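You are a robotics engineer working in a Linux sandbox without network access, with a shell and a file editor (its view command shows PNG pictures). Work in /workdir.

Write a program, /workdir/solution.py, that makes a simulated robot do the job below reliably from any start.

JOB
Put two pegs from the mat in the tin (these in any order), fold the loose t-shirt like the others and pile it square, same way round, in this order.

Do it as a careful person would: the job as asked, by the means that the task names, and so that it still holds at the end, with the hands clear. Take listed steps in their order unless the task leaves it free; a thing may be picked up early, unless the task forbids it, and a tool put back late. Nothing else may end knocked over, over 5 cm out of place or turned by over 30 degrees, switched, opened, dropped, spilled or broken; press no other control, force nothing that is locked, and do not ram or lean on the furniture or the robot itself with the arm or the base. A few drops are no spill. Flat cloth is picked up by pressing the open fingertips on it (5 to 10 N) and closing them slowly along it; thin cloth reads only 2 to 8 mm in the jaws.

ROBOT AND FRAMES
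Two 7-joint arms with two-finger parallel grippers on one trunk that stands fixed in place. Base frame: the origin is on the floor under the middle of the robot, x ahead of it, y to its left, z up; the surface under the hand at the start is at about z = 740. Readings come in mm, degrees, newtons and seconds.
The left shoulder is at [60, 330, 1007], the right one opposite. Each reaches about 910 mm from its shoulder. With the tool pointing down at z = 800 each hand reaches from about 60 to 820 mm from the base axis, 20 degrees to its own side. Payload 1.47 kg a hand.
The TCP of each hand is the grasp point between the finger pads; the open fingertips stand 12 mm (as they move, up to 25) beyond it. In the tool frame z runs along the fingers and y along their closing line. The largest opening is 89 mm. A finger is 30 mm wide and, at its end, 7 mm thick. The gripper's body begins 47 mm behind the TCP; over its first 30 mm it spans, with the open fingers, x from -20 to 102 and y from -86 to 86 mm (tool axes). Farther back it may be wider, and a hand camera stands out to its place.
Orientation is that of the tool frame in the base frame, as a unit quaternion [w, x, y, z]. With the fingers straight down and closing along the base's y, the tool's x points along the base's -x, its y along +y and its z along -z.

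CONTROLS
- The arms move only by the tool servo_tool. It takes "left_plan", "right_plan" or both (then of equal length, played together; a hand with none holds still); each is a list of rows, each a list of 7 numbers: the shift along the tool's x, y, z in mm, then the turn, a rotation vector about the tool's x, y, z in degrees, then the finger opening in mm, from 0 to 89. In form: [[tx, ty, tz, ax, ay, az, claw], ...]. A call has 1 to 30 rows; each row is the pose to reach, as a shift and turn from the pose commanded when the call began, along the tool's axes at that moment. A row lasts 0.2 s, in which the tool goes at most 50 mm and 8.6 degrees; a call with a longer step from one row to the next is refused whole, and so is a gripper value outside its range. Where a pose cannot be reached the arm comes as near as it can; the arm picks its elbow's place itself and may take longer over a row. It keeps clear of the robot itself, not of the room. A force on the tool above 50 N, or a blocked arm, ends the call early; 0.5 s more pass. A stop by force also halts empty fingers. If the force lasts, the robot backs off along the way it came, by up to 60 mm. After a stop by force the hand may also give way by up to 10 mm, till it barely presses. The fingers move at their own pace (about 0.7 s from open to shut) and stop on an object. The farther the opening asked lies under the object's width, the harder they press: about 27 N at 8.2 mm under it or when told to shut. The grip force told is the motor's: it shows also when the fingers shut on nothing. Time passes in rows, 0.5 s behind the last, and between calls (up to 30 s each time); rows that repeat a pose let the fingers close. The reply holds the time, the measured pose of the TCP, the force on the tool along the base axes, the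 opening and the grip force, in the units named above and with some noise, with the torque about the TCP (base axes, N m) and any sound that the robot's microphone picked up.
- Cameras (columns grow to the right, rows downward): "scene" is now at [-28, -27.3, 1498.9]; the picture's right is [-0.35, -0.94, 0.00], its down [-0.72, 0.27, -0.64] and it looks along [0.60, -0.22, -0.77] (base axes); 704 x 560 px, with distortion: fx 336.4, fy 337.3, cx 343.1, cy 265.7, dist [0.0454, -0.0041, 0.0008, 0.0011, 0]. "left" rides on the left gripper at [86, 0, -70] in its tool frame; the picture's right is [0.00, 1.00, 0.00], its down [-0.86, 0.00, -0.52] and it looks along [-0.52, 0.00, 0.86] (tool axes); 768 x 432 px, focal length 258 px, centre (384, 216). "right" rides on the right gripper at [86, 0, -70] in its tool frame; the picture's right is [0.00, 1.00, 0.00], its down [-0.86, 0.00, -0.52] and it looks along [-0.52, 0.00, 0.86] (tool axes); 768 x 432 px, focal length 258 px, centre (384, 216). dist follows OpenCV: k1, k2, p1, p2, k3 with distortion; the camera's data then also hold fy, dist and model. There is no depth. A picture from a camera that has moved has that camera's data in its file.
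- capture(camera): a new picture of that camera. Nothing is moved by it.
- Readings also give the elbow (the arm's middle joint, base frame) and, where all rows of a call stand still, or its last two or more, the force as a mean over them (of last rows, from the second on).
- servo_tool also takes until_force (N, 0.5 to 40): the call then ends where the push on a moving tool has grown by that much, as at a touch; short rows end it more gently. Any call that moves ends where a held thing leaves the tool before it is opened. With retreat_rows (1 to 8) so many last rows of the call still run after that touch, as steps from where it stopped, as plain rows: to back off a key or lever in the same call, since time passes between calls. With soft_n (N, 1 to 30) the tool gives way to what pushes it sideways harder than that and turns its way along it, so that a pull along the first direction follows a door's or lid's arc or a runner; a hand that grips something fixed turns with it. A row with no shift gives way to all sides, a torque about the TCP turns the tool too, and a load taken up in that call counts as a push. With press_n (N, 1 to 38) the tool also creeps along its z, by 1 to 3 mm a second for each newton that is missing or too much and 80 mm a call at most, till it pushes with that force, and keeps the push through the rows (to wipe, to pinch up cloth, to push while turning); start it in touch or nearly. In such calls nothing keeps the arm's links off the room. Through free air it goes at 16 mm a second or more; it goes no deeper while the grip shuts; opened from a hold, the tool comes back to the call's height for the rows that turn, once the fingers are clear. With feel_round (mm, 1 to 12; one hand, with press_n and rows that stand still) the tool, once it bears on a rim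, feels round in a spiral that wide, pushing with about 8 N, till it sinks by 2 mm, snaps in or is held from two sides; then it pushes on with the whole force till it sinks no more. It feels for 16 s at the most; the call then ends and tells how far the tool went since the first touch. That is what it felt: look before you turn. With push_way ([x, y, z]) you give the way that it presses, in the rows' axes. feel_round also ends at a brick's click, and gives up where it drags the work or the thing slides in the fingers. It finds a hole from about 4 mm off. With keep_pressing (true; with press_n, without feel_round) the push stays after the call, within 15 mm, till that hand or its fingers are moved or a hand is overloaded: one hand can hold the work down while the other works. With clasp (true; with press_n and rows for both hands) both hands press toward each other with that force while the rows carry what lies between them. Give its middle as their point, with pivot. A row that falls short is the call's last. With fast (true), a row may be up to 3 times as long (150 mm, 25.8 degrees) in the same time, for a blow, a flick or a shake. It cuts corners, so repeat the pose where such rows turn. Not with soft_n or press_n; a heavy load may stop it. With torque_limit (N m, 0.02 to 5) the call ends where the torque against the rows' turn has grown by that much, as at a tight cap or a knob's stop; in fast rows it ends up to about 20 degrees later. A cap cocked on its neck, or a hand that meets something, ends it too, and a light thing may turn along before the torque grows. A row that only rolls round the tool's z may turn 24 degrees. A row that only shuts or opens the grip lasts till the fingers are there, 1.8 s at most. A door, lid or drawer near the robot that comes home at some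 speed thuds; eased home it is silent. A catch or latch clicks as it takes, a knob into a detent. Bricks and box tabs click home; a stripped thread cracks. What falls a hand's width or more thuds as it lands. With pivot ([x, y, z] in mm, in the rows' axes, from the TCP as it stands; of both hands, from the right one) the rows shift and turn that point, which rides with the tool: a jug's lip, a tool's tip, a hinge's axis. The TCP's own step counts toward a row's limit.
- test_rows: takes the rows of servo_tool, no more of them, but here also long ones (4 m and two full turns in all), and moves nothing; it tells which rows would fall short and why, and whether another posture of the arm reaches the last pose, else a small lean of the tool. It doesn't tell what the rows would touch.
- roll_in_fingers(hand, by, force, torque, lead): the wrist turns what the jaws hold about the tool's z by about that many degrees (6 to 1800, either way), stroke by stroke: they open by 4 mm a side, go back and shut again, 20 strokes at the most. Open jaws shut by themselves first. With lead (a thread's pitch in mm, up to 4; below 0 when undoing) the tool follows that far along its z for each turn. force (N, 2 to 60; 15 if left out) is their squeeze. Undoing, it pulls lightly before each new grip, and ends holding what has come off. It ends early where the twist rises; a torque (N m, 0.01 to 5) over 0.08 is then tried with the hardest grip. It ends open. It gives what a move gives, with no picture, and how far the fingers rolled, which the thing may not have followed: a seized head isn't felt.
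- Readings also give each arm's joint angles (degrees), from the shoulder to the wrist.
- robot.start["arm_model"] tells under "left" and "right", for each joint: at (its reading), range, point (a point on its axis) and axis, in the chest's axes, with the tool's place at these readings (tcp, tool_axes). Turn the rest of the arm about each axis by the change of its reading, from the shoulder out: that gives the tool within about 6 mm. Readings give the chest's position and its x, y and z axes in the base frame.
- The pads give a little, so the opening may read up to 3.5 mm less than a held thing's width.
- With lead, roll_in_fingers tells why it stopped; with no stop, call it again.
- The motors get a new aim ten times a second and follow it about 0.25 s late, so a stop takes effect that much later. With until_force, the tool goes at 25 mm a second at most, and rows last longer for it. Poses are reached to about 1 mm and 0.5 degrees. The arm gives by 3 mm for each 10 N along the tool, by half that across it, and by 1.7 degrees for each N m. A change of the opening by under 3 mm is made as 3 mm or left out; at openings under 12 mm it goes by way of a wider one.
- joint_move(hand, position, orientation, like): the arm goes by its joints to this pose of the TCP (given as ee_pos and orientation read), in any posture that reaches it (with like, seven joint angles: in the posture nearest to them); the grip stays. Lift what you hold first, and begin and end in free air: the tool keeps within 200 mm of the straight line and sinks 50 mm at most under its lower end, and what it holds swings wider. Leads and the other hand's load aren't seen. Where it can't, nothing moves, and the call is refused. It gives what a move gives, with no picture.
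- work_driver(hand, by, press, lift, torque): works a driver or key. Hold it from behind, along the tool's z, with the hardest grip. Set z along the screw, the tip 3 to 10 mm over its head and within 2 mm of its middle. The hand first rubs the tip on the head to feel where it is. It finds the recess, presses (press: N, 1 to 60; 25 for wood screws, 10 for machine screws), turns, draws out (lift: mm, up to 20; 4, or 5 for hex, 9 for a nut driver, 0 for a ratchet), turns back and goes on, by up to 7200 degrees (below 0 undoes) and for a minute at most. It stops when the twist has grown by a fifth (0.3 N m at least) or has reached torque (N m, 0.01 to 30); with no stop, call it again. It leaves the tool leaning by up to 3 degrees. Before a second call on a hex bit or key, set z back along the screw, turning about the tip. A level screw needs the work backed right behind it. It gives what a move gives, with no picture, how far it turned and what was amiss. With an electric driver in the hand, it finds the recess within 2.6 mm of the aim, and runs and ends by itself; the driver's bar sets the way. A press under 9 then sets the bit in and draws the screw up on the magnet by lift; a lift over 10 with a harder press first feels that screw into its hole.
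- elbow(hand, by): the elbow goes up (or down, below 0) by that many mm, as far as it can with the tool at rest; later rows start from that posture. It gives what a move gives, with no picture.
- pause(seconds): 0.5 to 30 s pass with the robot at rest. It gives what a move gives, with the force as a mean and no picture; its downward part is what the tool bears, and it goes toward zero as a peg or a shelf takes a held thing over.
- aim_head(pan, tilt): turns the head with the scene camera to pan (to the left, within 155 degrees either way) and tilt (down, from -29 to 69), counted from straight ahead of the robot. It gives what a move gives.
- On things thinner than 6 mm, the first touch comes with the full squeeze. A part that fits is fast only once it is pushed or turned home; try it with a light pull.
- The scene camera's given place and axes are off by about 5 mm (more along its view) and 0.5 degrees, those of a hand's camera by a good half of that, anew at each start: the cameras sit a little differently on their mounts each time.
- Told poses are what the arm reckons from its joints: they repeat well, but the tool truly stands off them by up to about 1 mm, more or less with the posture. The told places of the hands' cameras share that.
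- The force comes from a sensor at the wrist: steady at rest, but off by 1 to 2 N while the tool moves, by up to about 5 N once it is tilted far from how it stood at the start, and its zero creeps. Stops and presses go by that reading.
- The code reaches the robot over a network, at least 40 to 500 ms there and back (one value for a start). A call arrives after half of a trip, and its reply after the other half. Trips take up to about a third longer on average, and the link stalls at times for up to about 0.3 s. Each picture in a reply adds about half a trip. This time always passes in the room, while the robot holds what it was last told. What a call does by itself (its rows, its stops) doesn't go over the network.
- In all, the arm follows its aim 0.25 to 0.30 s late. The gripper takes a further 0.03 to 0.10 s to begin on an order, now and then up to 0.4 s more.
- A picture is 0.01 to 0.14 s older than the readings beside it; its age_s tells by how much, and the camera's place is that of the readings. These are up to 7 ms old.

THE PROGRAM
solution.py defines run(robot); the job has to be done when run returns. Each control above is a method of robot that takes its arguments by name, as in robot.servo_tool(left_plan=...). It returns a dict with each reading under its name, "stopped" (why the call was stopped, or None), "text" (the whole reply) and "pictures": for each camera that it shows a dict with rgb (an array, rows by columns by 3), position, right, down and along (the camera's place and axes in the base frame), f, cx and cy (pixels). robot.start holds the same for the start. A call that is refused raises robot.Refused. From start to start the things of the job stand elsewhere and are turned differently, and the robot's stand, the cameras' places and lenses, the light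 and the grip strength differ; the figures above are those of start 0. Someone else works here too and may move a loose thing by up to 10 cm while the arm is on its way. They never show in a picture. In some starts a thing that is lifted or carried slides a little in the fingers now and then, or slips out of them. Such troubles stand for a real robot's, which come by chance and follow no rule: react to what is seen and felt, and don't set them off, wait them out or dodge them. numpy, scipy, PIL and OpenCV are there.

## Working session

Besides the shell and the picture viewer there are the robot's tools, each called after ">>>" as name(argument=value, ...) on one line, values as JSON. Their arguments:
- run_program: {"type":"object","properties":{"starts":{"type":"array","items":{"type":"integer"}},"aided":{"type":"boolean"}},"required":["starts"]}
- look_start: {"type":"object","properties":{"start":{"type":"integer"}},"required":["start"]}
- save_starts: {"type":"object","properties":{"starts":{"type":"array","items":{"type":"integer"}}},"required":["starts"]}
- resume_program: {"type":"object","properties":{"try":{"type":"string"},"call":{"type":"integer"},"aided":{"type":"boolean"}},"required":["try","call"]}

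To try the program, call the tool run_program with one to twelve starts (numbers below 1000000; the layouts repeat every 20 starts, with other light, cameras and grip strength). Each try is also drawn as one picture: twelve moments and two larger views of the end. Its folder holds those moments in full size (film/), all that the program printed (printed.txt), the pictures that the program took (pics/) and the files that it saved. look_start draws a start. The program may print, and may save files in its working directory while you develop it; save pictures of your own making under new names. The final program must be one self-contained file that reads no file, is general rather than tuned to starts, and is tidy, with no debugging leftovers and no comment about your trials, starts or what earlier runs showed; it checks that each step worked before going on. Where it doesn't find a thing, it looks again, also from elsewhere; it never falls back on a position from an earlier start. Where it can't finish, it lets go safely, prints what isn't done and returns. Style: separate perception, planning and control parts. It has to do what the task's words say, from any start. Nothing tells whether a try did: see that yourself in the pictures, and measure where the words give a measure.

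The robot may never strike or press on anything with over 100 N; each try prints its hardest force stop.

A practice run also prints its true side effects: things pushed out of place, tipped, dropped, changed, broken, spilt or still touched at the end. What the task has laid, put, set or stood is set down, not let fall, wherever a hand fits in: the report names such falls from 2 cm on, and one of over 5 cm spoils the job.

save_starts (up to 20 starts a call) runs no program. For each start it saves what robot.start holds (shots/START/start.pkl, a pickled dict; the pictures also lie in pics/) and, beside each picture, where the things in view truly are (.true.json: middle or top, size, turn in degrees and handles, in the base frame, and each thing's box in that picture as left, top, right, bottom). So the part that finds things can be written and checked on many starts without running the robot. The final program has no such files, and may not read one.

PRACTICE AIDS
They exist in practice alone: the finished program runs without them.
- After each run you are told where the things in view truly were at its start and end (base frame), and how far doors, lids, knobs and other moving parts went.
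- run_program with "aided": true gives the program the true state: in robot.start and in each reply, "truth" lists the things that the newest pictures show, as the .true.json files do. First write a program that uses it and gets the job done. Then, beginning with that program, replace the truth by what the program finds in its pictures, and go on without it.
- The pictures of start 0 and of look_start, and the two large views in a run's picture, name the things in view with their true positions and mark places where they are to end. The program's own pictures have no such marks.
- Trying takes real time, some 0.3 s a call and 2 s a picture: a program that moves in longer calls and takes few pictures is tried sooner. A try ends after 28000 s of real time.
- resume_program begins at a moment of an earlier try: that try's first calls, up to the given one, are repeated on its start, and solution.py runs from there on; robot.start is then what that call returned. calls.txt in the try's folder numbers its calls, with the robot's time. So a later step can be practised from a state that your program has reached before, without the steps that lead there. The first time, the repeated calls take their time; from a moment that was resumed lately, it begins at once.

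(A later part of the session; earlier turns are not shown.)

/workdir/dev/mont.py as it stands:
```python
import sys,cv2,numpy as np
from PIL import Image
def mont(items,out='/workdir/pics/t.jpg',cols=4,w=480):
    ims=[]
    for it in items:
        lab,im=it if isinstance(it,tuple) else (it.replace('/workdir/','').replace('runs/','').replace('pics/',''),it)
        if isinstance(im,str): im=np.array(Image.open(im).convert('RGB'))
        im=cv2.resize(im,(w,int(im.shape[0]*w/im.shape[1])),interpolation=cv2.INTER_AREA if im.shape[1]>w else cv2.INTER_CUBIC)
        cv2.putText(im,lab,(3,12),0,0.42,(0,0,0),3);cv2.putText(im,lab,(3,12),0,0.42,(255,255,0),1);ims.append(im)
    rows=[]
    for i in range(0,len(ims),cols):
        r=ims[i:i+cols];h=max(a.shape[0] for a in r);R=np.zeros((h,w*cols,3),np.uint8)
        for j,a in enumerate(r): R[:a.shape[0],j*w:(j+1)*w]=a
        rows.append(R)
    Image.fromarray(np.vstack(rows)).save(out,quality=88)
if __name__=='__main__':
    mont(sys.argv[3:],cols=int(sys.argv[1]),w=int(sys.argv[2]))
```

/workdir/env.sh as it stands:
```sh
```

```bash
cd /workdir; sed -n 330,600p parts/5_job.py
```

```text
        line = min(free_up_to(self.tin) - 150, -320.0)
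        with contextlib.suppress(Mishap):
            arms.move({keeper: dict(tips=at(arms.fingertips(keeper), max(arms.fingertips(keeper)[2], 1000)))},
                      {keeper: dict(tips=np.array([560, line, 1230]))})
            arms.move({keeper: dict(tips=np.array([590, line, 1000]))},
                      {keeper: dict(tips=np.array([380, line, TABLE_Z + 40]))})
        self.withdraw(keeper)
        return np.array([350.0, line])

    # ---- folding

    def fold_over(self, grip, frame, side, fold):
        """Pinches an edge and lays it over on the other side of the crease."""
        arms = self.arms
        self.pinch({"right": grip}, anchored=fold.anchored)
        u, v = frame.local(arms.fingertips("right")[:2])
        reach = max(side * u - fold.crease, 8.0)

        def over(share, z, lean, back=0.0):
            place = frame.world((u - side * 2 * reach * share, v - back))
            return {"right": dict(tips=at(place, TABLE_Z + z), wish=lean * side * frame.u), "rows": 2}

        arms.move(over(0.17, 10 + 0.35 * reach, 0), over(0.5, 12 + 0.55 * reach, 10),
                  over(0.85, 18 + 0.3 * reach, 25, 0.4 * fold.tug), over(1.0, 20, 38, fold.tug))
        arms.let_go(["right"], 22)

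    def turn_in(self, mask, frame, side, fold):
        """Makes one fold of a side and makes sure of it; returns the cloth's new outline."""
        for deeper in (0, 3, 7, 13):
            grip = edge_grip(mask, frame, side, fold.along, fold.inset + deeper, self.obstacles() + [self.board])
            try:
                self.fold_over(grip, frame, side, fold)
            except Mishap as mishap:
                print("Taking a side again:", mishap)
                self.arms.let_go(["right"])
            _, mask = self.look_at_shirt(TABLE_Z + 6)
            if reach_out(mask, frame, side, fold.along) < STRIP_HALF + 20:
                return mask
        raise Mishap("a side does not fold over")

    def fold_sides(self, frame, mask):
        """Turns in the hem's ends, the sleeves and whatever still stands out; returns the strip's frame and outline."""
        hem = SideFold(along=hem_length(mask, frame) - 54, inset=5, anchored=True, crease=HEM_CREASE, tug=0)
        sleeve = SideFold(along=155, inset=6, anchored=False, crease=SLEEVE_CREASE, tug=16)
        for side in (1, -1):
            for fold in (hem, sleeve):
                mask = self.turn_in(mask, frame, side, fold)
        for repairs in range(4):
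            frame = find_strip(mask, frame)
            side, along, reach = widest_place(mask, frame)
            if reach < STRIP_HALF + 13 + 2 * repairs:
                return frame, mask
            mask = self.turn_in(mask, frame, side, SideFold(along, inset=7, anchored=True, crease=88, tug=0))
        raise Mishap("the sides do not stay folded")

    def slide_cloth(self, spot, shift):
        """Presses the open fingertips on the folded cloth and slides it over the table."""
        arms = self.arms
        low = TABLE_Z + 22
        lean = reach_lean("right", at(spot + shift, low))
        yaw = heading(lean) if length(lean) else 0.0
        arms.move({"right": dict(tips=at(spot, low + 70), yaw=yaw, lean=lean, claw=89)}, {"rows": 1}, fast=True)
        arms.move({"right": dict(tips=at(spot, low), lean=lean)})
        slide = {"right": dict(tips=at(spot + shift, low), lean=lean), "rows": 3 + int(length(shift) / 20)}
        arms.press("right", 5, {"rows": 5}, slide, {"rows": 1})
        arms.move({"right": dict(tips=at(spot + shift, low + 70))})

    def take_shoulders(self, frame, mask):
        """Pinches both shoulders, once they lie far enough on the table; returns the strip's frame and outline."""
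        inset = 5.0
        for _ in range(5):
            short = TABLE_NEAR - 4 - frame.world(both_halves([NECK]))[:, 0].min()
            if short > 0:
                self.slide_cloth(frame.world((0, HEM_END[1] - 50)), (short + 20) * frame.v)
                frame = Frame(frame.world((0, short + 15)), frame.angle)
            else:
                try:
                    self.pinch(shoulder_grips(mask, frame, inset), splay=65)
                    return frame, mask
                except Mishap as mishap:
                    print("Taking the shoulders again:", mishap)
                    self.arms.let_go(HANDS)
                    inset += 5
            _, mask = self.look_at_shirt(TABLE_Z + 6)
            frame = find_strip(mask, frame)
        raise Mishap("the shoulders cannot be taken")

    def fold_in_half(self, frame, mask):
        """Takes both shoulders, tows the hem into the left hand's reach and lays the collar over onto it."""
        arms = self.arms
        frame, mask = self.take_shoulders(frame, mask)
        held = {hand: frame.local(arms.fingertips(hand)[:2]) for hand in HANDS}
        travel = max(hem_length(mask, frame), FOLDED_LENGTH) + 5 - 2 * np.mean([place[1] for place in held.values()])
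        end = frame.world(held["left"] + (0, travel))
        tow = max(end[0] - left_reach(end[1], TABLE_Z + 30, 45), 0.0)

        def to(shift, z, rows=1):
            places = {hand: at(frame.world(held[hand] + (0, shift - tow)), TABLE_Z + z) for hand in HANDS}
            return dict(rows=rows, **{hand: dict(tips=places[hand], wish=(0, -20 * SIDE[hand])) for hand in HANDS})

        arms.move(to(tow * 0.8, 20), to(0, 22, 3))
        arc = np.linspace(0, math.pi, 16)[1:]
        arms.move(*(to(travel * (1 - math.cos(turn)) / 2, 27 + 90 * math.sin(turn)) for turn in arc))
        arms.let_go(HANDS, 22)

    # ---- piling

    def look_at_pack(self, near):
        """The folded shirt's box and outline, if it is neat."""
        view, mask = self.look_at_shirt(TABLE_Z + 12, from_above(near, 440))
        pack = bulk_box(GRID[mask], 0.0)
        fault = pack_fault(view, mask, pack, self.pile)
        if fault:
            raise Mishap("the shirt is badly folded: " + fault)
        return pack, mask

    def slide_pack(self, goal, near):
        """Slides the folded shirt till the middle of its fold is at the goal and both hands get at the fold's ends."""
        for attempt in range(4):
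            pack, mask = self.look_at_pack(near)
            shift = goal - pack.frame.world((0, -pack.depth / 2))
            in_reach = all(can_pinch(hand, grip, self.obstacles()) for hand, grip in pack_grips(pack, mask).items())
            if length(shift) < 16 + 6 * attempt and in_reach:
                return pack, mask
            self.slide_cloth(pack.frame.world((0, np.sign(shift[0]) * (pack.depth / 2 - 60))), shift)
            near = goal + (90, 0)
        raise Mishap("the folded shirt does not slide to its place")

    def pile_up(self):
        """Brings the pile within reach of both hands, lays the folded shirt on it and puts the pile back."""
        line = min(free_up_to(self.tin) - 175, -325.0)
        self.slide_pack(np.array([PACK_X, line]), (560, line))
        self.look_at_board(self.board.frame)
        self.home = self.board.frame
        try:
            self.slide_board(Frame((BOARD_X, line), 0), 0)
            self.lay_on_pile(self.take_pack())
        except Mishap:
            self.lower_hands()
            raise
        finally:
            self.return_board()

    def return_board(self):
        """Slides the board back to where it was taken from."""
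        for _ in range(3):
            try:
                self.look_at_board(self.board.frame)
                self.slide_board(self.home, 180)
                self.home = None
                return
            except Mishap as mishap:
                print("Putting the board back again:", mishap)
                self.withdraw("right")

    def take_pack(self):
        """Pinches both ends of the folded shirt's fold; returns the shirt's frame."""
        goal = np.array([PACK_X, self.pile.frame.origin[1]])
        for _ in range(3):
            pack, mask = self.slide_pack(goal, goal + (60, 0))
            try:
                self.pinch(pack_grips(pack, mask), surface=TABLE_Z + 8, splay=90)
                return pack.frame
            except Mishap as mishap:
                print("Taking the folded shirt again:", mishap)
                self.arms.let_go(HANDS, 44)
        raise Mishap("the folded shirt cannot be taken")

    def lay_on_pile(self, frame):
        """Lifts the folded shirt till it hangs, so as not to drag the pile, and lays it down toward the robot."""
        arms = self.arms
        inward = {hand: unit(frame.v - SIDE[hand] * frame.u) for hand in HANDS}
        held = {hand: frame.local(arms.fingertips(hand)[:2]) for hand in HANDS}
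        turn = wrap(self.board.frame.angle - frame.angle)
        yaws = {hand: arms.yaw(hand) + turn for hand in HANDS}
        pile, top = Frame(self.pile.frame.world(PILE_AIM), self.board.frame.angle), self.pile.top

        def to(place, ahead, z, rows, lean):
            return dict(rows=rows, **{hand: dict(tips=at(place.world(held[hand] + (SIDE[hand], ahead)), z),
                                                 wish=lean * inward[hand], yaw=yaws[hand]) for hand in HANDS})

        self.laid = True
        arms.move(to(frame, 0, TABLE_Z + 50, 2, 10), to(frame, -40, top + LIFT, 7, 20),
                  to(pile, LIFT - 10, top + LIFT, 5, 20))
        arms.move(to(pile, 62, top + 85, 6, 25), to(pile, 22, top + 45, 3, 30), to(pile, 0, top + 16, 3, 30),
                  {"rows": 1})
        arms.let_go(HANDS, 40)

    def lower_hands(self):
        """Lets go of the cloth just above the pile."""
        arms = self.arms
        for hand in HANDS:
            if arms.holds(hand):
                tips = arms.fingertips(hand)
                with contextlib.suppress(Mishap):
                    arms.move({hand: dict(tips=at(tips, min(tips[2], self.pile.top + 35)))})
        for hand in HANDS:
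            self.withdraw(hand)

    def check_pile(self):
        """Makes sure that the shirt lies on the pile, neat and square."""
        view = View(self.look_at_board(self.board.frame), self.pile.top + 6)
        pile = self.pile._replace(frame=Frame(self.pile.frame.origin, self.board.frame.angle))
        fault = pile_fault(view, pile)
        if fault:
            raise Mishap("the shirt lies badly on the pile: " + fault)

    def clear_pile(self):
        """Lifts the shirt straight up off the pile, if it lies there, and puts it down on the table."""
        arms, pile = self.arms, self.pile
        for v in (-60, 0, 60):
            try:
                arms.pinch({"right": Grip(pile.frame.world((0, v)), pile.frame.u, 50.0)}, pile.top + 20, anchored=False)
                arms.move({"right": dict(tips=at(arms.fingertips("right"), pile.top + 430)), "rows": 12})
                break
            except Mishap:
                arms.let_go(["right"], 50)
        self.put_cloth_down()
        self.laid = False

    # ---- the whole job

    def fold_and_pile(self):
        """Goes at the shirt till it lies well on the pile; returns None then, else what went wrong last."""
        fault = "there was no time for it"
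        for _ in range(5):
            if self.home is not None or self.arms.time() > LAST_START:
                break
            try:
                if self.laid:
                    self.clear_pile()
                self.fold_in_half(*self.fold_sides(*self.spread()))
                self.pile_up()
                self.check_pile()
                return None
            except Mishap as mishap:
                fault = str(mishap)
                print("The shirt has to be done again:", fault)
                self.put_cloth_down()
        return fault

    def run(self):
        """Does the job; returns what is not done."""
        self.get_ready()
        if not self.put_pegs():
            return ["the pegs are not both in the tin", "the shirt is not begun"]
        fault = self.fold_and_pile() if self.find_pile() else "the pile was not found"
        undone = [] if self.put_pegs() else ["the pegs are not both in the tin"]
        if fault:
            undone.append("the shirt is not neatly on the pile, since " + fault)
        if self.home is not None:
            undone.append("the board with the pile is not back in its place")
        return undone


def run(robot):
    job = Job(robot)
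    try:
        undone = job.run()
    except Mishap as mishap:
        undone = ["the job was broken off, since %s" % mishap]
        job.put_cloth_down()
    print("Not done: %s." % "; ".join(undone) if undone else "Done.")
```

```bash
cd /workdir; cat tmp/exp.py; cat tmp/rep.py | head -80; cat runs/029*/*/printed.txt 2>/dev/null | head -60; ls runs | tail -20
```

```text
import numpy as np,math,re
def exp(spy,core):
    C=core;job=C.Job(spy);arms=job.arms;job.get_ready()
    job.pile=C.Pile(C.Frame((565,-768),0),210,234,789);job.tin=C.Box(C.Frame((591,-110),0),122,122)
    def test(*legs):
        path=arms._path(C.HANDS,legs,1.0)[:30]
        r=spy.r.test_rows(**{h+'_plan':arms._rows(h,[s[h] for s in path]) for h in C.HANDS})
        return r['text'].replace('\n',' / ')
    first=True
    for oy,ang in ((-385,2.3),(-410,4),(-345,0)):
        frame=C.Frame((285,oy),ang)
        job.look_from('right',C.OVERVIEW,left=C.PARKED) if 0 else arms.move({'right':C.OVERVIEW,'left':C.PARKED},fast=True)
        for h in C.HANDS: arms.untwist(h,18)
        over,down={},{}
        for h,side in C.SIDE.items():
            slope=C.unit(C.SHOULDER_END-C.NECK)*(side,1);edge=frame.world(C.NECK*(side,1)+18*slope)
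            inward=C.unit(frame.world(side*C.across(slope))-frame.origin)
            g=C.Grip(edge+5*inward,inward,26.0,-6*side*C.across(inward))
            inward,lean=C.pinch_posture(h,g);tips=C.at(g.spot+13*inward,752)
            over[h]=dict(tips=tips+[0,0,70],yaw=C.jaw_yaw(h,tips,C.heading(inward),side*65),lean=lean,claw=0);down[h]=dict(tips=tips,lean=lean)
        arms.move(over,{'rows':1},fast=True);arms.move(down,{'rows':1})
        held={h:frame.local(arms.fingertips(h)[:2]) for h in C.HANDS};travel=450
        for name,wl,wr,rise in (('base',(0,-20),(0,20),90),('l-15,-20',(-15,-20),(0,20),90),('l-15,-30',(-15,-30),(0,20),90),('l0,-35',(0,-35),(0,20),90),('r-20,20',(0,-20),(-20,20),90),('both',(-15,-30),(-20,20),90),('r0,35',(0,-20),(0,35),90),('r0,8',(0,-20),(0,8),90),('low',(0,-20),(0,20),65)):
            for tow in (80,100,120,145):
                def to(shift,z,rows=1):
                    k=np.clip(1-shift/200,0,1);w={'left':np.array(wl)*k+np.array((0,-20))*(1-k),'right':np.array(wr)*k+np.array((0,20))*(1-k)}
                    return dict(rows=rows,**{h:dict(tips=C.at(frame.world(held[h]+(0,shift-tow)),740+z),wish=w[h]) for h in C.HANDS})
                arc=np.linspace(0,math.pi,16)[1:9]
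                t=test(to(tow*.8,20),to(0,22,3),*(to(travel*(1-math.cos(a))/2,27+rise*math.sin(a)) for a in arc))
                spy.log('T',oy,name,tow,'x',round(frame.world(held['left']+(0,-tow))[0]),t[:420] if first else t[:260]);first=False
        arms.move({h:arms.raised(h,900) for h in C.HANDS})
import sys,os
sys.path[:0]=['/workdir/dev']
import numpy as np,fake,core
from core import *
from geo import load
np.set_printoptions(suppress=True,linewidth=200)
class F(fake.Fake):
    def servo_tool(s,**k):
        d=super().servo_tool(**k)
        print('   call',len(k.get('left_plan') or k.get('right_plan')),'L',np.round(d['left_ee_pos']),np.round(d['left_joint angles']),'R',np.round(d['right_ee_pos']),np.round(d['right_joint angles']),d['text'].replace('\n',' | '));d['text']='';return d
def case(s,n,pile,tin):
    p=load(f'/workdir/runs/028_start{s}/pics/{n}_right.png')
    job=Job(F(1));job.get_ready();job.pile=Pile(Frame(pile,0),210,234,789);job.tin=Box(Frame(tin,0),122,122)
    view=View(p,746);mask=cloth_blobs(view,job.pile)[0];b=bulk_box(GRID[mask],0)
    fr=find_strip(mask,Frame(b.frame.world((0,-b.depth/2)),b.frame.angle))
    print(s,n,fr.origin.round(),round(fr.angle,1),'len',hem_length(mask,fr))
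    job.arms.press=(lambda old:lambda *a:old(*a))(job.arms.press)
    job.look_at_shirt=lambda *a:(view,mask)
    try: job.fold_in_half(fr,mask)
    except Mishap as m: print(m)
if __name__=='__main__':
    print(F(1).A['right'].rng)
    for n in ('125','260','416','675'): case(233,n,(565,-768),(591,-110))
    case(222,'137',(530,-815),(626,-103));case(222,'270',(530,-815),(626,-103));case(219,'157',(530,-830),(578,-26))
026_start3
027_start120
027_start123
027_start127
027_start131
027_start134
027_start136
028_start201
028_start205
028_start206
028_start208
028_start212
028_start215
028_start217
028_start219
028_start222
028_start224
028_start233
028_start238
029_start13
```

```bash
cd /workdir; cat tmp/gap.py; cat tmp/packs.py; cat tmp/flat.py; cat tmp/coll.py; cat env.sh
```

```text
import sys,glob,os
sys.path[:0]=['/workdir/dev','/workdir/tmp']
from core import *
from geo import load
from mont import mont
from z import zoom
it=[]
for d in sorted(glob.glob('/workdir/runs/%s_start*'%(sys.argv[1] if len(sys.argv)>1 else '028'))):
    fs=sorted(glob.glob(d+'/pics/*_right.png'))[1:];ps=[load(f) for f in fs]
    for i,p in enumerate(ps[1:-1],1):
        a,b=ps[i-1],ps[i+1]
        if abs(p['position'][2]-1180)<6 and p['position'][0]>690 and abs(b['position'][2]-1220)<6 and b['position'][1]>-450:
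            j=i-1
            while abs(ps[j]['position'][2]-1220)>6: j-=1
            a=ps[j]
            near=Frame((465,p['position'][1]),0);B=find_board(a,near);B2=find_board(b,near)
            if B is None or a['position'][1]<-450: continue
            v=View(p,752);m=min(cloth_blobs(v),key=lambda m:length(GRID[m].mean(0)-(770,-330)));pk=bulk_box(GRID[m],0)
            out=[]
            for h,g in pack_grips(pk,m).items():
                po=pinch_posture(h,g);tip=g.spot-po[0]*23*np.sign(po[0]@g.inward)
                out.append((h[0],g.spot.round().tolist(),round(float(B.frame.local(tip)[1]-B.depth/2)),round(length(po[1])),round(wrist_distance(h,at(g.spot,765),g.lean))))
            print(d[-3:],os.path.basename(fs[i])[:3],'board',B.frame.origin.round(),'%.0f %.0fx%.0f'%(B.frame.angle,B.width,B.depth),'moved',B2 and (B2.frame.origin-B.frame.origin).round(),B2 and '%.0fx%.0f'%B2[1:],'pack %.0fx%.0f a %.0f'%(pk.width,pk.depth,pk.frame.angle),out)
            im,px=zoom(p,pk.frame.origin,752,(150,150),0.8);it.append((d[-3:]+' '+os.path.basename(fs[i])[:3],im))
mont(it,cols=5,w=360)
import sys,pickle
sys.path[:0]=['/workdir/dev','/workdir/tmp']
from core import *
from geo import load
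from mont import mont
from z import zoom
it=[];seen=set()
for k,f,fr in pickle.load(open('/workdir/tmp/coll.pkl','rb')):
    if k!='pack' or f[14:17] in('020','021','022'): continue
    p=load(f);v=View(p,752);m=min(cloth_blobs(v),key=lambda m:length(GRID[m].mean(0)-np.array(p['position'][:2])-(30,0)));pk=bulk_box(GRID[m],0)
    core=shrunk(m,8);med=np.median(v.g[m]);g=cv2.GaussianBlur(v.g,(0,0),1.0)
    u,w=pk.frame.local(GRID).transpose(2,0,1);low=core&(w<pk.depth/2-70)
    d1=((g<0.68*med)&low).sum()*4;d2=((g<0.8*med)&low).sum()*4
    L=pk.frame.local(GRID[(v.r>0.75*v.g)&(v.b>0.6*v.g)&(v.g>1.25*med)&core&(w<0)])
    lv=pk.frame.local(GRID[v.light_green()&shrunk(m,10)]);ch=find_chest(v,m)
    lw=np.percentile(L[:,0],[1,99]).round() if len(L) else None
    name=f[14:17]+':'+f.split('start')[1].split('/')[0]+':'+f[-13:-10]
    print(name,'%.0fx%.0f a%.0f'%(pk.width,pk.depth,pk.frame.angle),'dark',d1,d2,'letters',lw,lw is not None and lw[1]-lw[0],'leaves',np.median(lv,0).round() if len(lv) else None,'turn',ch and round(wrap(ch.angle-180-pk.frame.angle)),'stick',overhang(m,pk).max().round())
    key=(name[:-4],p['position'][0]<650 and f)
    if p['position'][0]<650: it.append((name+' %d %d'%(d1,d2),zoom(p,pk.frame.origin,752,(140,140),0.8)[0]))
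mont(it,cols=7,w=257)
import sys,pickle
sys.path[:0]=['/workdir/dev','/workdir/tmp']
from core import *
from geo import load
from mont import mont
from z import zoom
it=[]
for k,f,fr in pickle.load(open('/workdir/tmp/coll.pkl','rb')):
    if k!='flat': continue
    p=load(f);v=View(p,744);m=[b for b in cloth_blobs(v) if GRID[b].mean(0)[1]>-600][0];fr=Frame(fr[:2],fr[2]);D=signed_distance(m)
    sh=along_edge([NECK,SHOULDER_END],8);sd=along_edge([(176,235),(175,420)],12)
    g=[sample(D,fr.world(e*(s,1))).mean() for e in(sh,sd) for s in(1,-1)]
    w=np.mean([reach_out(m,fr,1,a)+reach_out(m,fr,-1,a) for a in(330,370,410)])
    med=np.median(v.g[m]);dark=(cv2.GaussianBlur(v.g,(0,0),1.0)<0.68*med)&shrunk(m,4)
    name=f[14:17]+':'+f.split('start')[1].split('/')[0]+':'+f[-13:-10]
    bad=max(g[:2])>5 or w<335 or dark.sum()*4>100
    print(name,'sh',np.round(g[:2],1),'side',np.round(g[2:],1),'w %.0f'%w,'dark',dark.sum()*4,'*' if bad else '')
    if bad: it.append((name+' sh%.0f w%.0f d%d'%(max(g[:2]),w,dark.sum()*4),zoom(p,fr.world((0,240)),744,(280,280))[0]))
mont(it,cols=6,w=300)
"""collects flat states, strips and packs from all whole runs"""
import sys,glob,os,pickle,json
sys.path[:0]=['/workdir/dev','/workdir/tmp']
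from core import *
from geo import load
out=[]
for d in sorted(glob.glob('/workdir/runs/02[0-8]_start*')+glob.glob('/workdir/runs/03[0-9]_start*')):
    fs=sorted(glob.glob(d+'/pics/*_right.png'))[1:]
    for f in fs:
        pos=json.load(open(f[:-3]+'json'))['position']
        if abs(pos[2]-1305)<5:
            p=load(f);v=View(p,744);bl=[b for b in cloth_blobs(v) if GRID[b].mean(0)[1]>-600]
            if not bl: continue
            m=bl[0]
            if GRID[m][:,1].min()<-700: m=m&(GRID[...,1]>-650)
            hem=find_hem(m);b=hem and find_body(m,hem)
            if b and not is_face_up(v,m,b): out.append(('flat',f,(*b.origin,b.angle)))
        elif abs(pos[2]-1180)<6:
            out.append(('pack',f,None))
pickle.dump(out,open('/workdir/tmp/coll.pkl','wb'));print(len(out),sum(o[0]=='flat' for o in out))
```

```bash
cd /workdir; . ./env.sh; sed -i 's/po=pinch_posture(h,g);tip/po=pinch_posture(h,g) or (g.inward,np.array([99.,0]));tip/' tmp/gap.py; python3 tmp/gap.py 028; python3 tmp/gap.py 027; grep -c . runs/029_start13/printed.txt; cut -c1-200 runs/029_start13/printed.txt | grep -E "l-15,-30|base"
```

```text
201 225 board [ 469. -329.] -1 249x310 moved None None pack 218x227 a -10 [('l', [666.0, -247.0], 21, 48, 721), ('r', [637.0, -411.0], -5, 12, 490)]
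205 161 board [ 471. -329.] -1 250x310 moved [-0. -0.] 250x309 pack 193x227 a -6 [('l', [658.0, -251.0], 9, 48, 716), ('r', [647.0, -395.0], 2, 12, 500)]
206 163 board [ 464. -327.] -1 250x310 moved [-0.  0.] 249x310 pack 204x237 a 0 [('l', [656.0, -250.0], 15, 45, 711), ('r', [654.0, -406.0], 14, 12, 513)]
208 161 board [ 467. -323.] -2 249x310 moved [-1. -1.] 248x309 pack 208x234 a 1 [('l', [652.0, -244.0], 8, 39, 703), ('r', [650.0, -398.0], 8, 12, 509)]
212 178 board [ 468. -326.] 0 248x308 moved [0. 0.] 248x308 pack 223x230 a 1 [('l', [654.0, -244.0], 10, 45, 705), ('r', [652.0, -418.0], 8, 12, 515)]
212 362 board [ 463. -322.] 1 249x309 moved [0. 0.] 248x308 pack 201x239 a 3 [('l', [650.0, -252.0], 12, 45, 706), ('r', [662.0, -406.0], 21, 12, 524)]
215 155 board [ 466. -325.] -1 251x311 moved [-1. -0.] 251x310 pack 214x231 a 2 [('l', [656.0, -244.0], 12, 45, 706), ('r', [656.0, -410.0], 14, 12, 518)]
217 171 board [ 466. -323.] 0 250x312 moved [-2.  0.] 250x312 pack 216x242 a 5 [('l', [653.0, -241.0], 11, 42, 702), ('r', [662.0, -408.0], 18, 12, 526)]
219 296 board [ 468. -327.] -0 252x313 moved [-1. -1.] 251x312 pack 202x234 a 6 [('l', [645.0, -251.0], 0, 42, 702), ('r', [664.0, -405.0], 18, 12, 528)]
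222 303 board [ 463. -338.] 0 248x310 moved [-0.  0.] 248x310 pack 208x233 a 5 [('l', [649.0, -261.0], 11, 48, 712), ('r', [662.0, -420.0], 22, 12, 529)]
224 158 board [ 474. -330.] -2 251x311 moved [12. -5.] 251x310 pack 210x231 a 0 [('l', [654.0, -252.0], 1, 45, 711), ('r', [650.0, -414.0], 1, 12, 511)]
233 456 board [ 466. -347.] -1 251x312 moved [ 0. -0.] 251x313 pack 206x233 a -4 [('l', [664.0, -268.0], 19, 99, 731), ('r', [645.0, -426.0], 3, 12, 507)]
238 154 board [ 466. -327.] -1 247x307 moved [-0.  0.] 246x307 pack 206x231 a -0 [('l', [650.0, -248.0], 7, 45, 705), ('r', [654.0, -406.0], 13, 12, 513)]
120 183 board [ 467. -326.] -1 249x309 moved [ 0. -1.] 248x308 pack 213x231 a 1 [('l', [658.0, -242.0], 15, 42, 707), ('r', [656.0, -408.0], 13, 12, 516)]
123 177 board [ 464. -325.] 0 250x308 moved [0. 0.] 250x308 pack 204x235 a 5 [('l', [647.0, -249.0], 9, 42, 703), ('r', [662.0, -406.0], 22, 12, 526)]
127 178 board [ 469. -325.] -2 252x313 moved [-0.  0.] 251x311 pack 206x235 a 2 [('l', [652.0, -252.0], 5, 42, 708), ('r', [656.0, -408.0], 11, 12, 518)]
131 260 board [ 466. -326.] 0 252x312 moved [0. 1.] 250x312 pack 212x238 a 5 [('l', [645.0, -240.0], 3, 39, 695), ('r', [656.0, -404.0], 12, 12, 519)]
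134 163 board [ 473. -336.] -4 250x311 moved [-1.  1.] 250x310 pack 207x232 a -3 [('l', [656.0, -246.0], 2, 45, 710), ('r', [648.0, -406.0], 2, 12, 505)]
136 174 board [ 468. -331.] -2 251x312 moved [-0. -0.] 252x312 pack 208x236 a 4 [('l', [645.0, -252.0], -1, 42, 703), ('r', [662.0, -408.0], 18, 12, 525)]
0
```

```bash
cd /workdir; . ./env.sh; cat dev/ed.py; python3 tmp/coll.py; python3 tmp/packs.py | cut -c1-130; python3 tmp/flat.py | awk '{print $1, $(NF-3), $(NF-2), $(NF-1), $NF}' | tr '\n' ';'
```

```text
import glob
def sub(a,b):
    hits=[f for f in glob.glob('/workdir/parts/*.py') if a in open(f).read()]
    assert len(hits)==1 and open(hits[0]).read().count(a)==1,(hits,a)
    s=open(hits[0]).read();open(hits[0],'w').write(s.replace(a,b))
def between(a,b,new):
    hits=[f for f in glob.glob('/workdir/parts/*.py') if a in open(f).read()]
    assert len(hits)==1 and open(hits[0]).read().count(a)==1,(hits,a)
    s=open(hits[0]).read();i=s.index(a);j=s.index(b,i+len(a)) if b else len(s);open(hits[0],'w').write(s[:i]+new+s[j:])
119 39
023:64:151 211x230 a-4 dark 0 0 letters [-68.  63.] 131.0 leaves [-1. 14.] turn 0 stick 7.0
023:64:158 211x231 a-5 dark 0 8 letters [-68.  63.] 131.0 leaves [-2. 17.] turn 1 stick 7.0
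023:64:171 211x231 a-5 dark 0 8 letters [-68.  63.] 131.0 leaves [-2. 17.] turn 1 stick 8.0
024:93:215 221x235 a-1 dark 0 0 letters [-66.  61.] 127.0 leaves [-8. 14.] turn -3 stick 6.0
024:93:221 220x235 a0 dark 0 0 letters [-66.  60.] 126.0 leaves [-9. 17.] turn -5 stick 6.0
024:93:233 221x234 a-1 dark 0 0 letters [-66.  59.] 125.0 leaves [-7. 18.] turn -2 stick 5.0
024:98:131 220x235 a-1 dark 0 264 letters [-57.  65.] 122.0 leaves [ 9. 14.] turn 1 stick 7.0
024:98:138 220x237 a-1 dark 0 24 letters [-57.  65.] 122.0 leaves [ 9. 13.] turn 1 stick 7.0
024:98:153 218x237 a0 dark 0 8 letters [-57.  65.] 122.0 leaves [ 7. 16.] turn 0 stick 8.0
025:102:203 212x240 a-4 dark 0 0 letters [-63.  65.] 128.0 leaves [-0. 16.] turn 0 stick 5.0
025:102:211 211x241 a-4 dark 0 52 letters [-63.  65.] 128.0 leaves [ 1. 18.] turn 4 stick 6.0
025:102:218 211x240 a-4 dark 0 20 letters [-64.  65.] 129.0 leaves [ 1. 19.] turn 4 stick 7.0
025:102:233 210x239 a-4 dark 0 0 letters [-63.  64.] 127.0 leaves [ 1. 20.] turn 0 stick 5.0
025:109:149 214x227 a0 dark 424 1340 letters [-65.  57.] 122.0 leaves [ 1. 25.] turn 0 stick 6.0
025:109:157 213x228 a-2 dark 68 544 letters [-64.  58.] 122.0 leaves [ 3. 25.] turn 5 stick 6.0
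025:109:173 214x229 a-2 dark 64 640 letters [-65.  58.] 123.0 leaves [ 3. 27.] turn 5 stick 5.0
025:110:166 210x222 a0 dark 540 1840 letters [-57.  63.] 120.0 leaves [13. 25.] turn 11 stick 6.0
025:110:174 209x225 a-2 dark 308 1668 letters [-57.  64.] 121.0 leaves [15. 28.] turn 12 stick 8.0
025:110:188 210x222 a0 dark 564 1692 letters [-57.  65.] 122.0 leaves [13. 29.] turn 7 stick 6.0
027:120:161 214x230 a1 dark 64 332 letters [-69.  57.] 126.0 leaves [-12.  25.] turn -8 stick 7.0
027:120:169 214x231 a0 dark 132 392 letters [-68.  57.] 125.0 leaves [-9. 25.] turn -4 stick 9.0
027:120:183 213x231 a1 dark 76 364 letters [-68.  59.] 127.0 leaves [-10.  25.] turn -4 stick 9.0
027:123:155 205x234 a4 dark 0 8 letters [-56.  64.] 120.0 leaves [ 7. 26.] turn -1 stick 10.0
027:123:163 204x235 a5 dark 0 0 letters [-54.  67.] 121.0 leaves [ 9. 27.] turn 5 stick 10.0
027:123:177 204x235 a5 dark 0 0 letters [-54.  66.] 120.0 leaves [ 9. 27.] turn 5 stick 11.0
027:127:147 206x234 a1 dark 0 0 letters [-63.  64.] 127.0 leaves [-2. 31.] turn -7 stick 12.0
027:127:155 206x234 a1 dark 0 0 letters [-63.  63.] 126.0 leaves [-1. 31.] turn -5 stick 11.0
027:127:178 206x235 a2 dark 0 0 letters [-63.  65.] 128.0 leaves [-1. 32.] turn -2 stick 11.0
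027:131:238 213x236 a5 dark 0 4 letters [-64.  63.] 127.0 leaves [ 4. 26.] turn -2 stick 8.0
027:131:245 211x238 a5 dark 0 0 letters [-62.  65.] 127.0 leaves [ 3. 28.] turn 3 stick 7.0
027:131:260 212x238 a5 dark 0 0 letters [-62.  65.] 127.0 leaves [ 4. 29.] turn 2 stick 7.0
027:134:139 208x229 a-3 dark 0 12 letters [-58.  66.] 124.0 leaves [ 8. 32.] turn 7 stick 9.0
027:134:147 207x231 a-3 dark 0 108 letters [-57.  66.] 123.0 leaves [ 9. 34.] turn 6 stick 8.0
027:134:163 207x232 a-3 dark 0 168 letters [-56.  69.] 125.0 leaves [10. 34.] turn 3 stick 8.0
027:136:152 208x236 a2 dark 0 372 letters [-51.  71.] 122.0 leaves [19. 30.] turn 8 stick 11.0
027:136:160 208x236 a4 dark 0 508 letters [-48.  73.] 121.0 leaves [20. 30.] turn 6 stick 8.0
027:136:174 208x236 a4 dark 0 536 letters [-48.  73.] 121.0 leaves [20. 30.] turn 6 stick 7.0
028:201:205 219x228 a-10 dark 0 160 letters [-62.  60.] 122.0 leaves [ 0. 26.] turn 0 stick 8.0
028:201:213 217x227 a-10 dark 0 52 letters [-61.  59.] 120.0 leaves [-0. 26.] turn -2 stick 8.0
028:201:225 218x227 a-10 dark 0 80 letters [-61.  60.] 121.0 leaves [-0. 27.] turn -1 stick 7.0
028:205:138 193x226 a-5 dark 496 1472 letters [-54.  37.] 91.0 leaves [ 3. 26.] turn 12 stick 9.0
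028:205:146 193x227 a-6 dark 260 1384 letters [-57.  37.] 94.0 leaves [-1. 25.] turn 6 stick 8.0
028:205:161 193x227 a-6 dark 312 1380 letters [-56.  37.] 93.0 leaves [-0. 27.] turn 8 stick 9.0
028:206:140 204x237 a0 dark 0 40 letters [-64.  64.] 128.0 leaves [ 0. 24.] turn 3 stick 4.0
028:206:148 204x237 a-1 dark 0 24 letters [-65.  63.] 128.0 leaves [ 3. 23.] turn 4 stick 5.0
028:206:163 204x237 a0 dark 0 44 letters [-64.  64.] 128.0 leaves [ 2. 24.] turn 3 stick 4.0
028:208:130 208x233 a4 dark 0 332 letters [-63.  60.] 123.0 leaves [-1. 14.] turn -4 stick 4.0
028:208:138 207x235 a2 dark 0 88 letters [-61.  62.] 123.0 leaves [ 0. 15.] turn -5 stick 3.0
028:208:161 208x234 a1 dark 0 68 letters [-62.  62.] 124.0 leaves [ 0. 16.] turn -5 stick 4.0
028:212:158 227x229 a0 dark 0 16 letters [-57.  61.] 118.0 leaves [ 5. 32.] turn -3 stick 10.0
028:212:166 223x230 a2 dark 0 16 letters [-54.  61.] 115.0 leaves [ 6. 36.] turn -2 stick 9.0
028:212:178 223x230 a1 dark 0 120 letters [-54.  61.] 115.0 leaves [ 7. 35.] turn -1 stick 10.0
028:212:341 203x237 a3 dark 0 0 letters [-52.  72.] 124.0 leaves [15. 31.] turn 5 stick 8.0
028:212:348 201x239 a3 dark 0 0 letters [-51.  74.] 125.0 leaves [17. 32.] turn 4 stick 7.0
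028:212:362 201x239 a3 dark 0 0 letters [-52.  72.] 124.0 leaves [15. 33.] turn 0 stick 9.0
028:215:131 214x229 a0 dark 0 304 letters [-65.  61.] 126.0 leaves [-7. 30.] turn -3 stick 8.0
028:215:139 214x231 a2 dark 0 124 letters [-65.  61.] 126.0 leaves [-10.  31.] turn -9 stick 10.0
028:215:155 214x231 a2 dark 0 100 letters [-65.  61.] 126.0 leaves [-8. 32.] turn -5 stick 9.0
028:217:147 217x237 a5 dark 0 0 letters [-60.  66.] 126.0 leaves [-0. 30.] turn -2 stick 10.0
028:217:155 216x241 a4 dark 0 0 letters [-60.  67.] 127.0 leaves [ 3. 29.] turn 3 stick 8.0
028:217:171 216x242 a5 dark 0 0 letters [-60.  67.] 127.0 leaves [ 2. 30.] turn 2 stick 9.0
028:219:274 202x233 a5 dark 0 420 letters [-46.  70.] 116.0 leaves [ 8. 26.] turn -2 stick 11.0
028:219:282 202x234 a6 dark 0 516 letters [-45.  71.] 116.0 leaves [ 9. 27.] turn -3 stick 8.0
028:219:296 202x234 a6 dark 0 424 letters [-45.  71.] 116.0 leaves [ 9. 27.] turn -3 stick 9.0
028:222:282 209x232 a5 dark 0 124 letters [-50.  71.] 121.0 leaves [ 8. 25.] turn -2 stick 9.0
028:222:289 208x233 a5 dark 0 376 letters [-48.  73.] 121.0 leaves [ 8. 25.] turn -1 stick 8.0
028:222:303 208x233 a5 dark 0 348 letters [-48.  72.] 120.0 leaves [ 8. 25.] turn -2 stick 9.0
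028:224:135 211x231 a-4 dark 0 48 letters [-62.  65.] 127.0 leaves [ 6. 23.] turn 7 stick 5.0
028:224:143 210x232 a-2 dark 0 132 letters [-61.  67.] 128.0 leaves [ 7. 23.] turn 5 stick 6.0
028:224:158 210x231 a0 dark 0 132 letters [-57.  69.] 126.0 leaves [ 5. 25.] turn 0 stick 8.0
028:233:428 207x234 a-1 dark 996 1956 letters [-80.  46.] 126.0 leaves [-24.  13.] turn -6 stick 6.0
028:233:435 206x233 a-3 dark 108 700 letters [-78.  47.] 125.0 leaves [-25.  19.] turn -8 stick 7.0
028:233:450 206x235 a-3 dark 92 588 letters [-79.  47.] 126.0 leaves [-25.  20.] turn -7 stick 7.0
028:233:456 206x233 a-4 dark 52 640 letters [-78.  47.] 125.0 leaves [-26.  20.] turn -6 stick 6.0
028:238:131 208x229 a0 dark 0 52 letters [-58.  66.] 124.0 leaves [ 6. 34.] turn 3 stick 9.0
028:238:139 208x230 a1 dark 0 48 letters [-59.  65.] 124.0 leaves [ 5. 33.] turn 3 stick 9.0
028:238:154 206x231 a-0 dark 0 8 letters [-59.  65.] 124.0 leaves [ 7. 35.] turn 4 stick 10.0
020:64:087 w 343 dark 0;020:64:092 w 344 dark 0;021:64:087 w 343 dark 0;021:64:092 w 344 dark 0;022:64:087 w 343 dark 0;022:64:092 w 344 dark 0;023:64:087 w 343 dark 0;023:64:092 w 344 dark 0;024:93:154 w 348 dark 32;024:98:080 w 343 dark 12;025:102:143 w 336 dark 24;025:105:084 w 347 dark 0;025:109:082 w 341 dark 8;025:110:097 342 dark 100 *;027:120:106 340 dark 172 *;027:123:100 w 337 dark 12;027:127:091 w 349 dark 4;027:131:182 w 348 dark 0;027:134:083 w 337 dark 0;027:136:098 w 343 dark 16;028:201:151 322 dark 920 *;028:201:157 321 dark 476 *;028:205:079 w 337 dark 8;028:206:089 w 340 dark 8;028:208:078 w 343 dark 0;028:212:092 330 dark 72 *;028:212:295 w 343 dark 32;028:215:079 w 341 dark 0;028:217:097 346 dark 288 *;028:219:104 w 339 dark 24;028:219:220 340 dark 0 *;028:222:092 339 dark 216 *;028:222:229 347 dark 8 *;028:224:083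 w 341 dark 24;028:233:080 331 dark 140 *;028:233:219 w 343 dark 0;028:233:362 344 dark 140 *;028:233:630 w 340 dark 24;028:238:079 w 341 dark 0;
```

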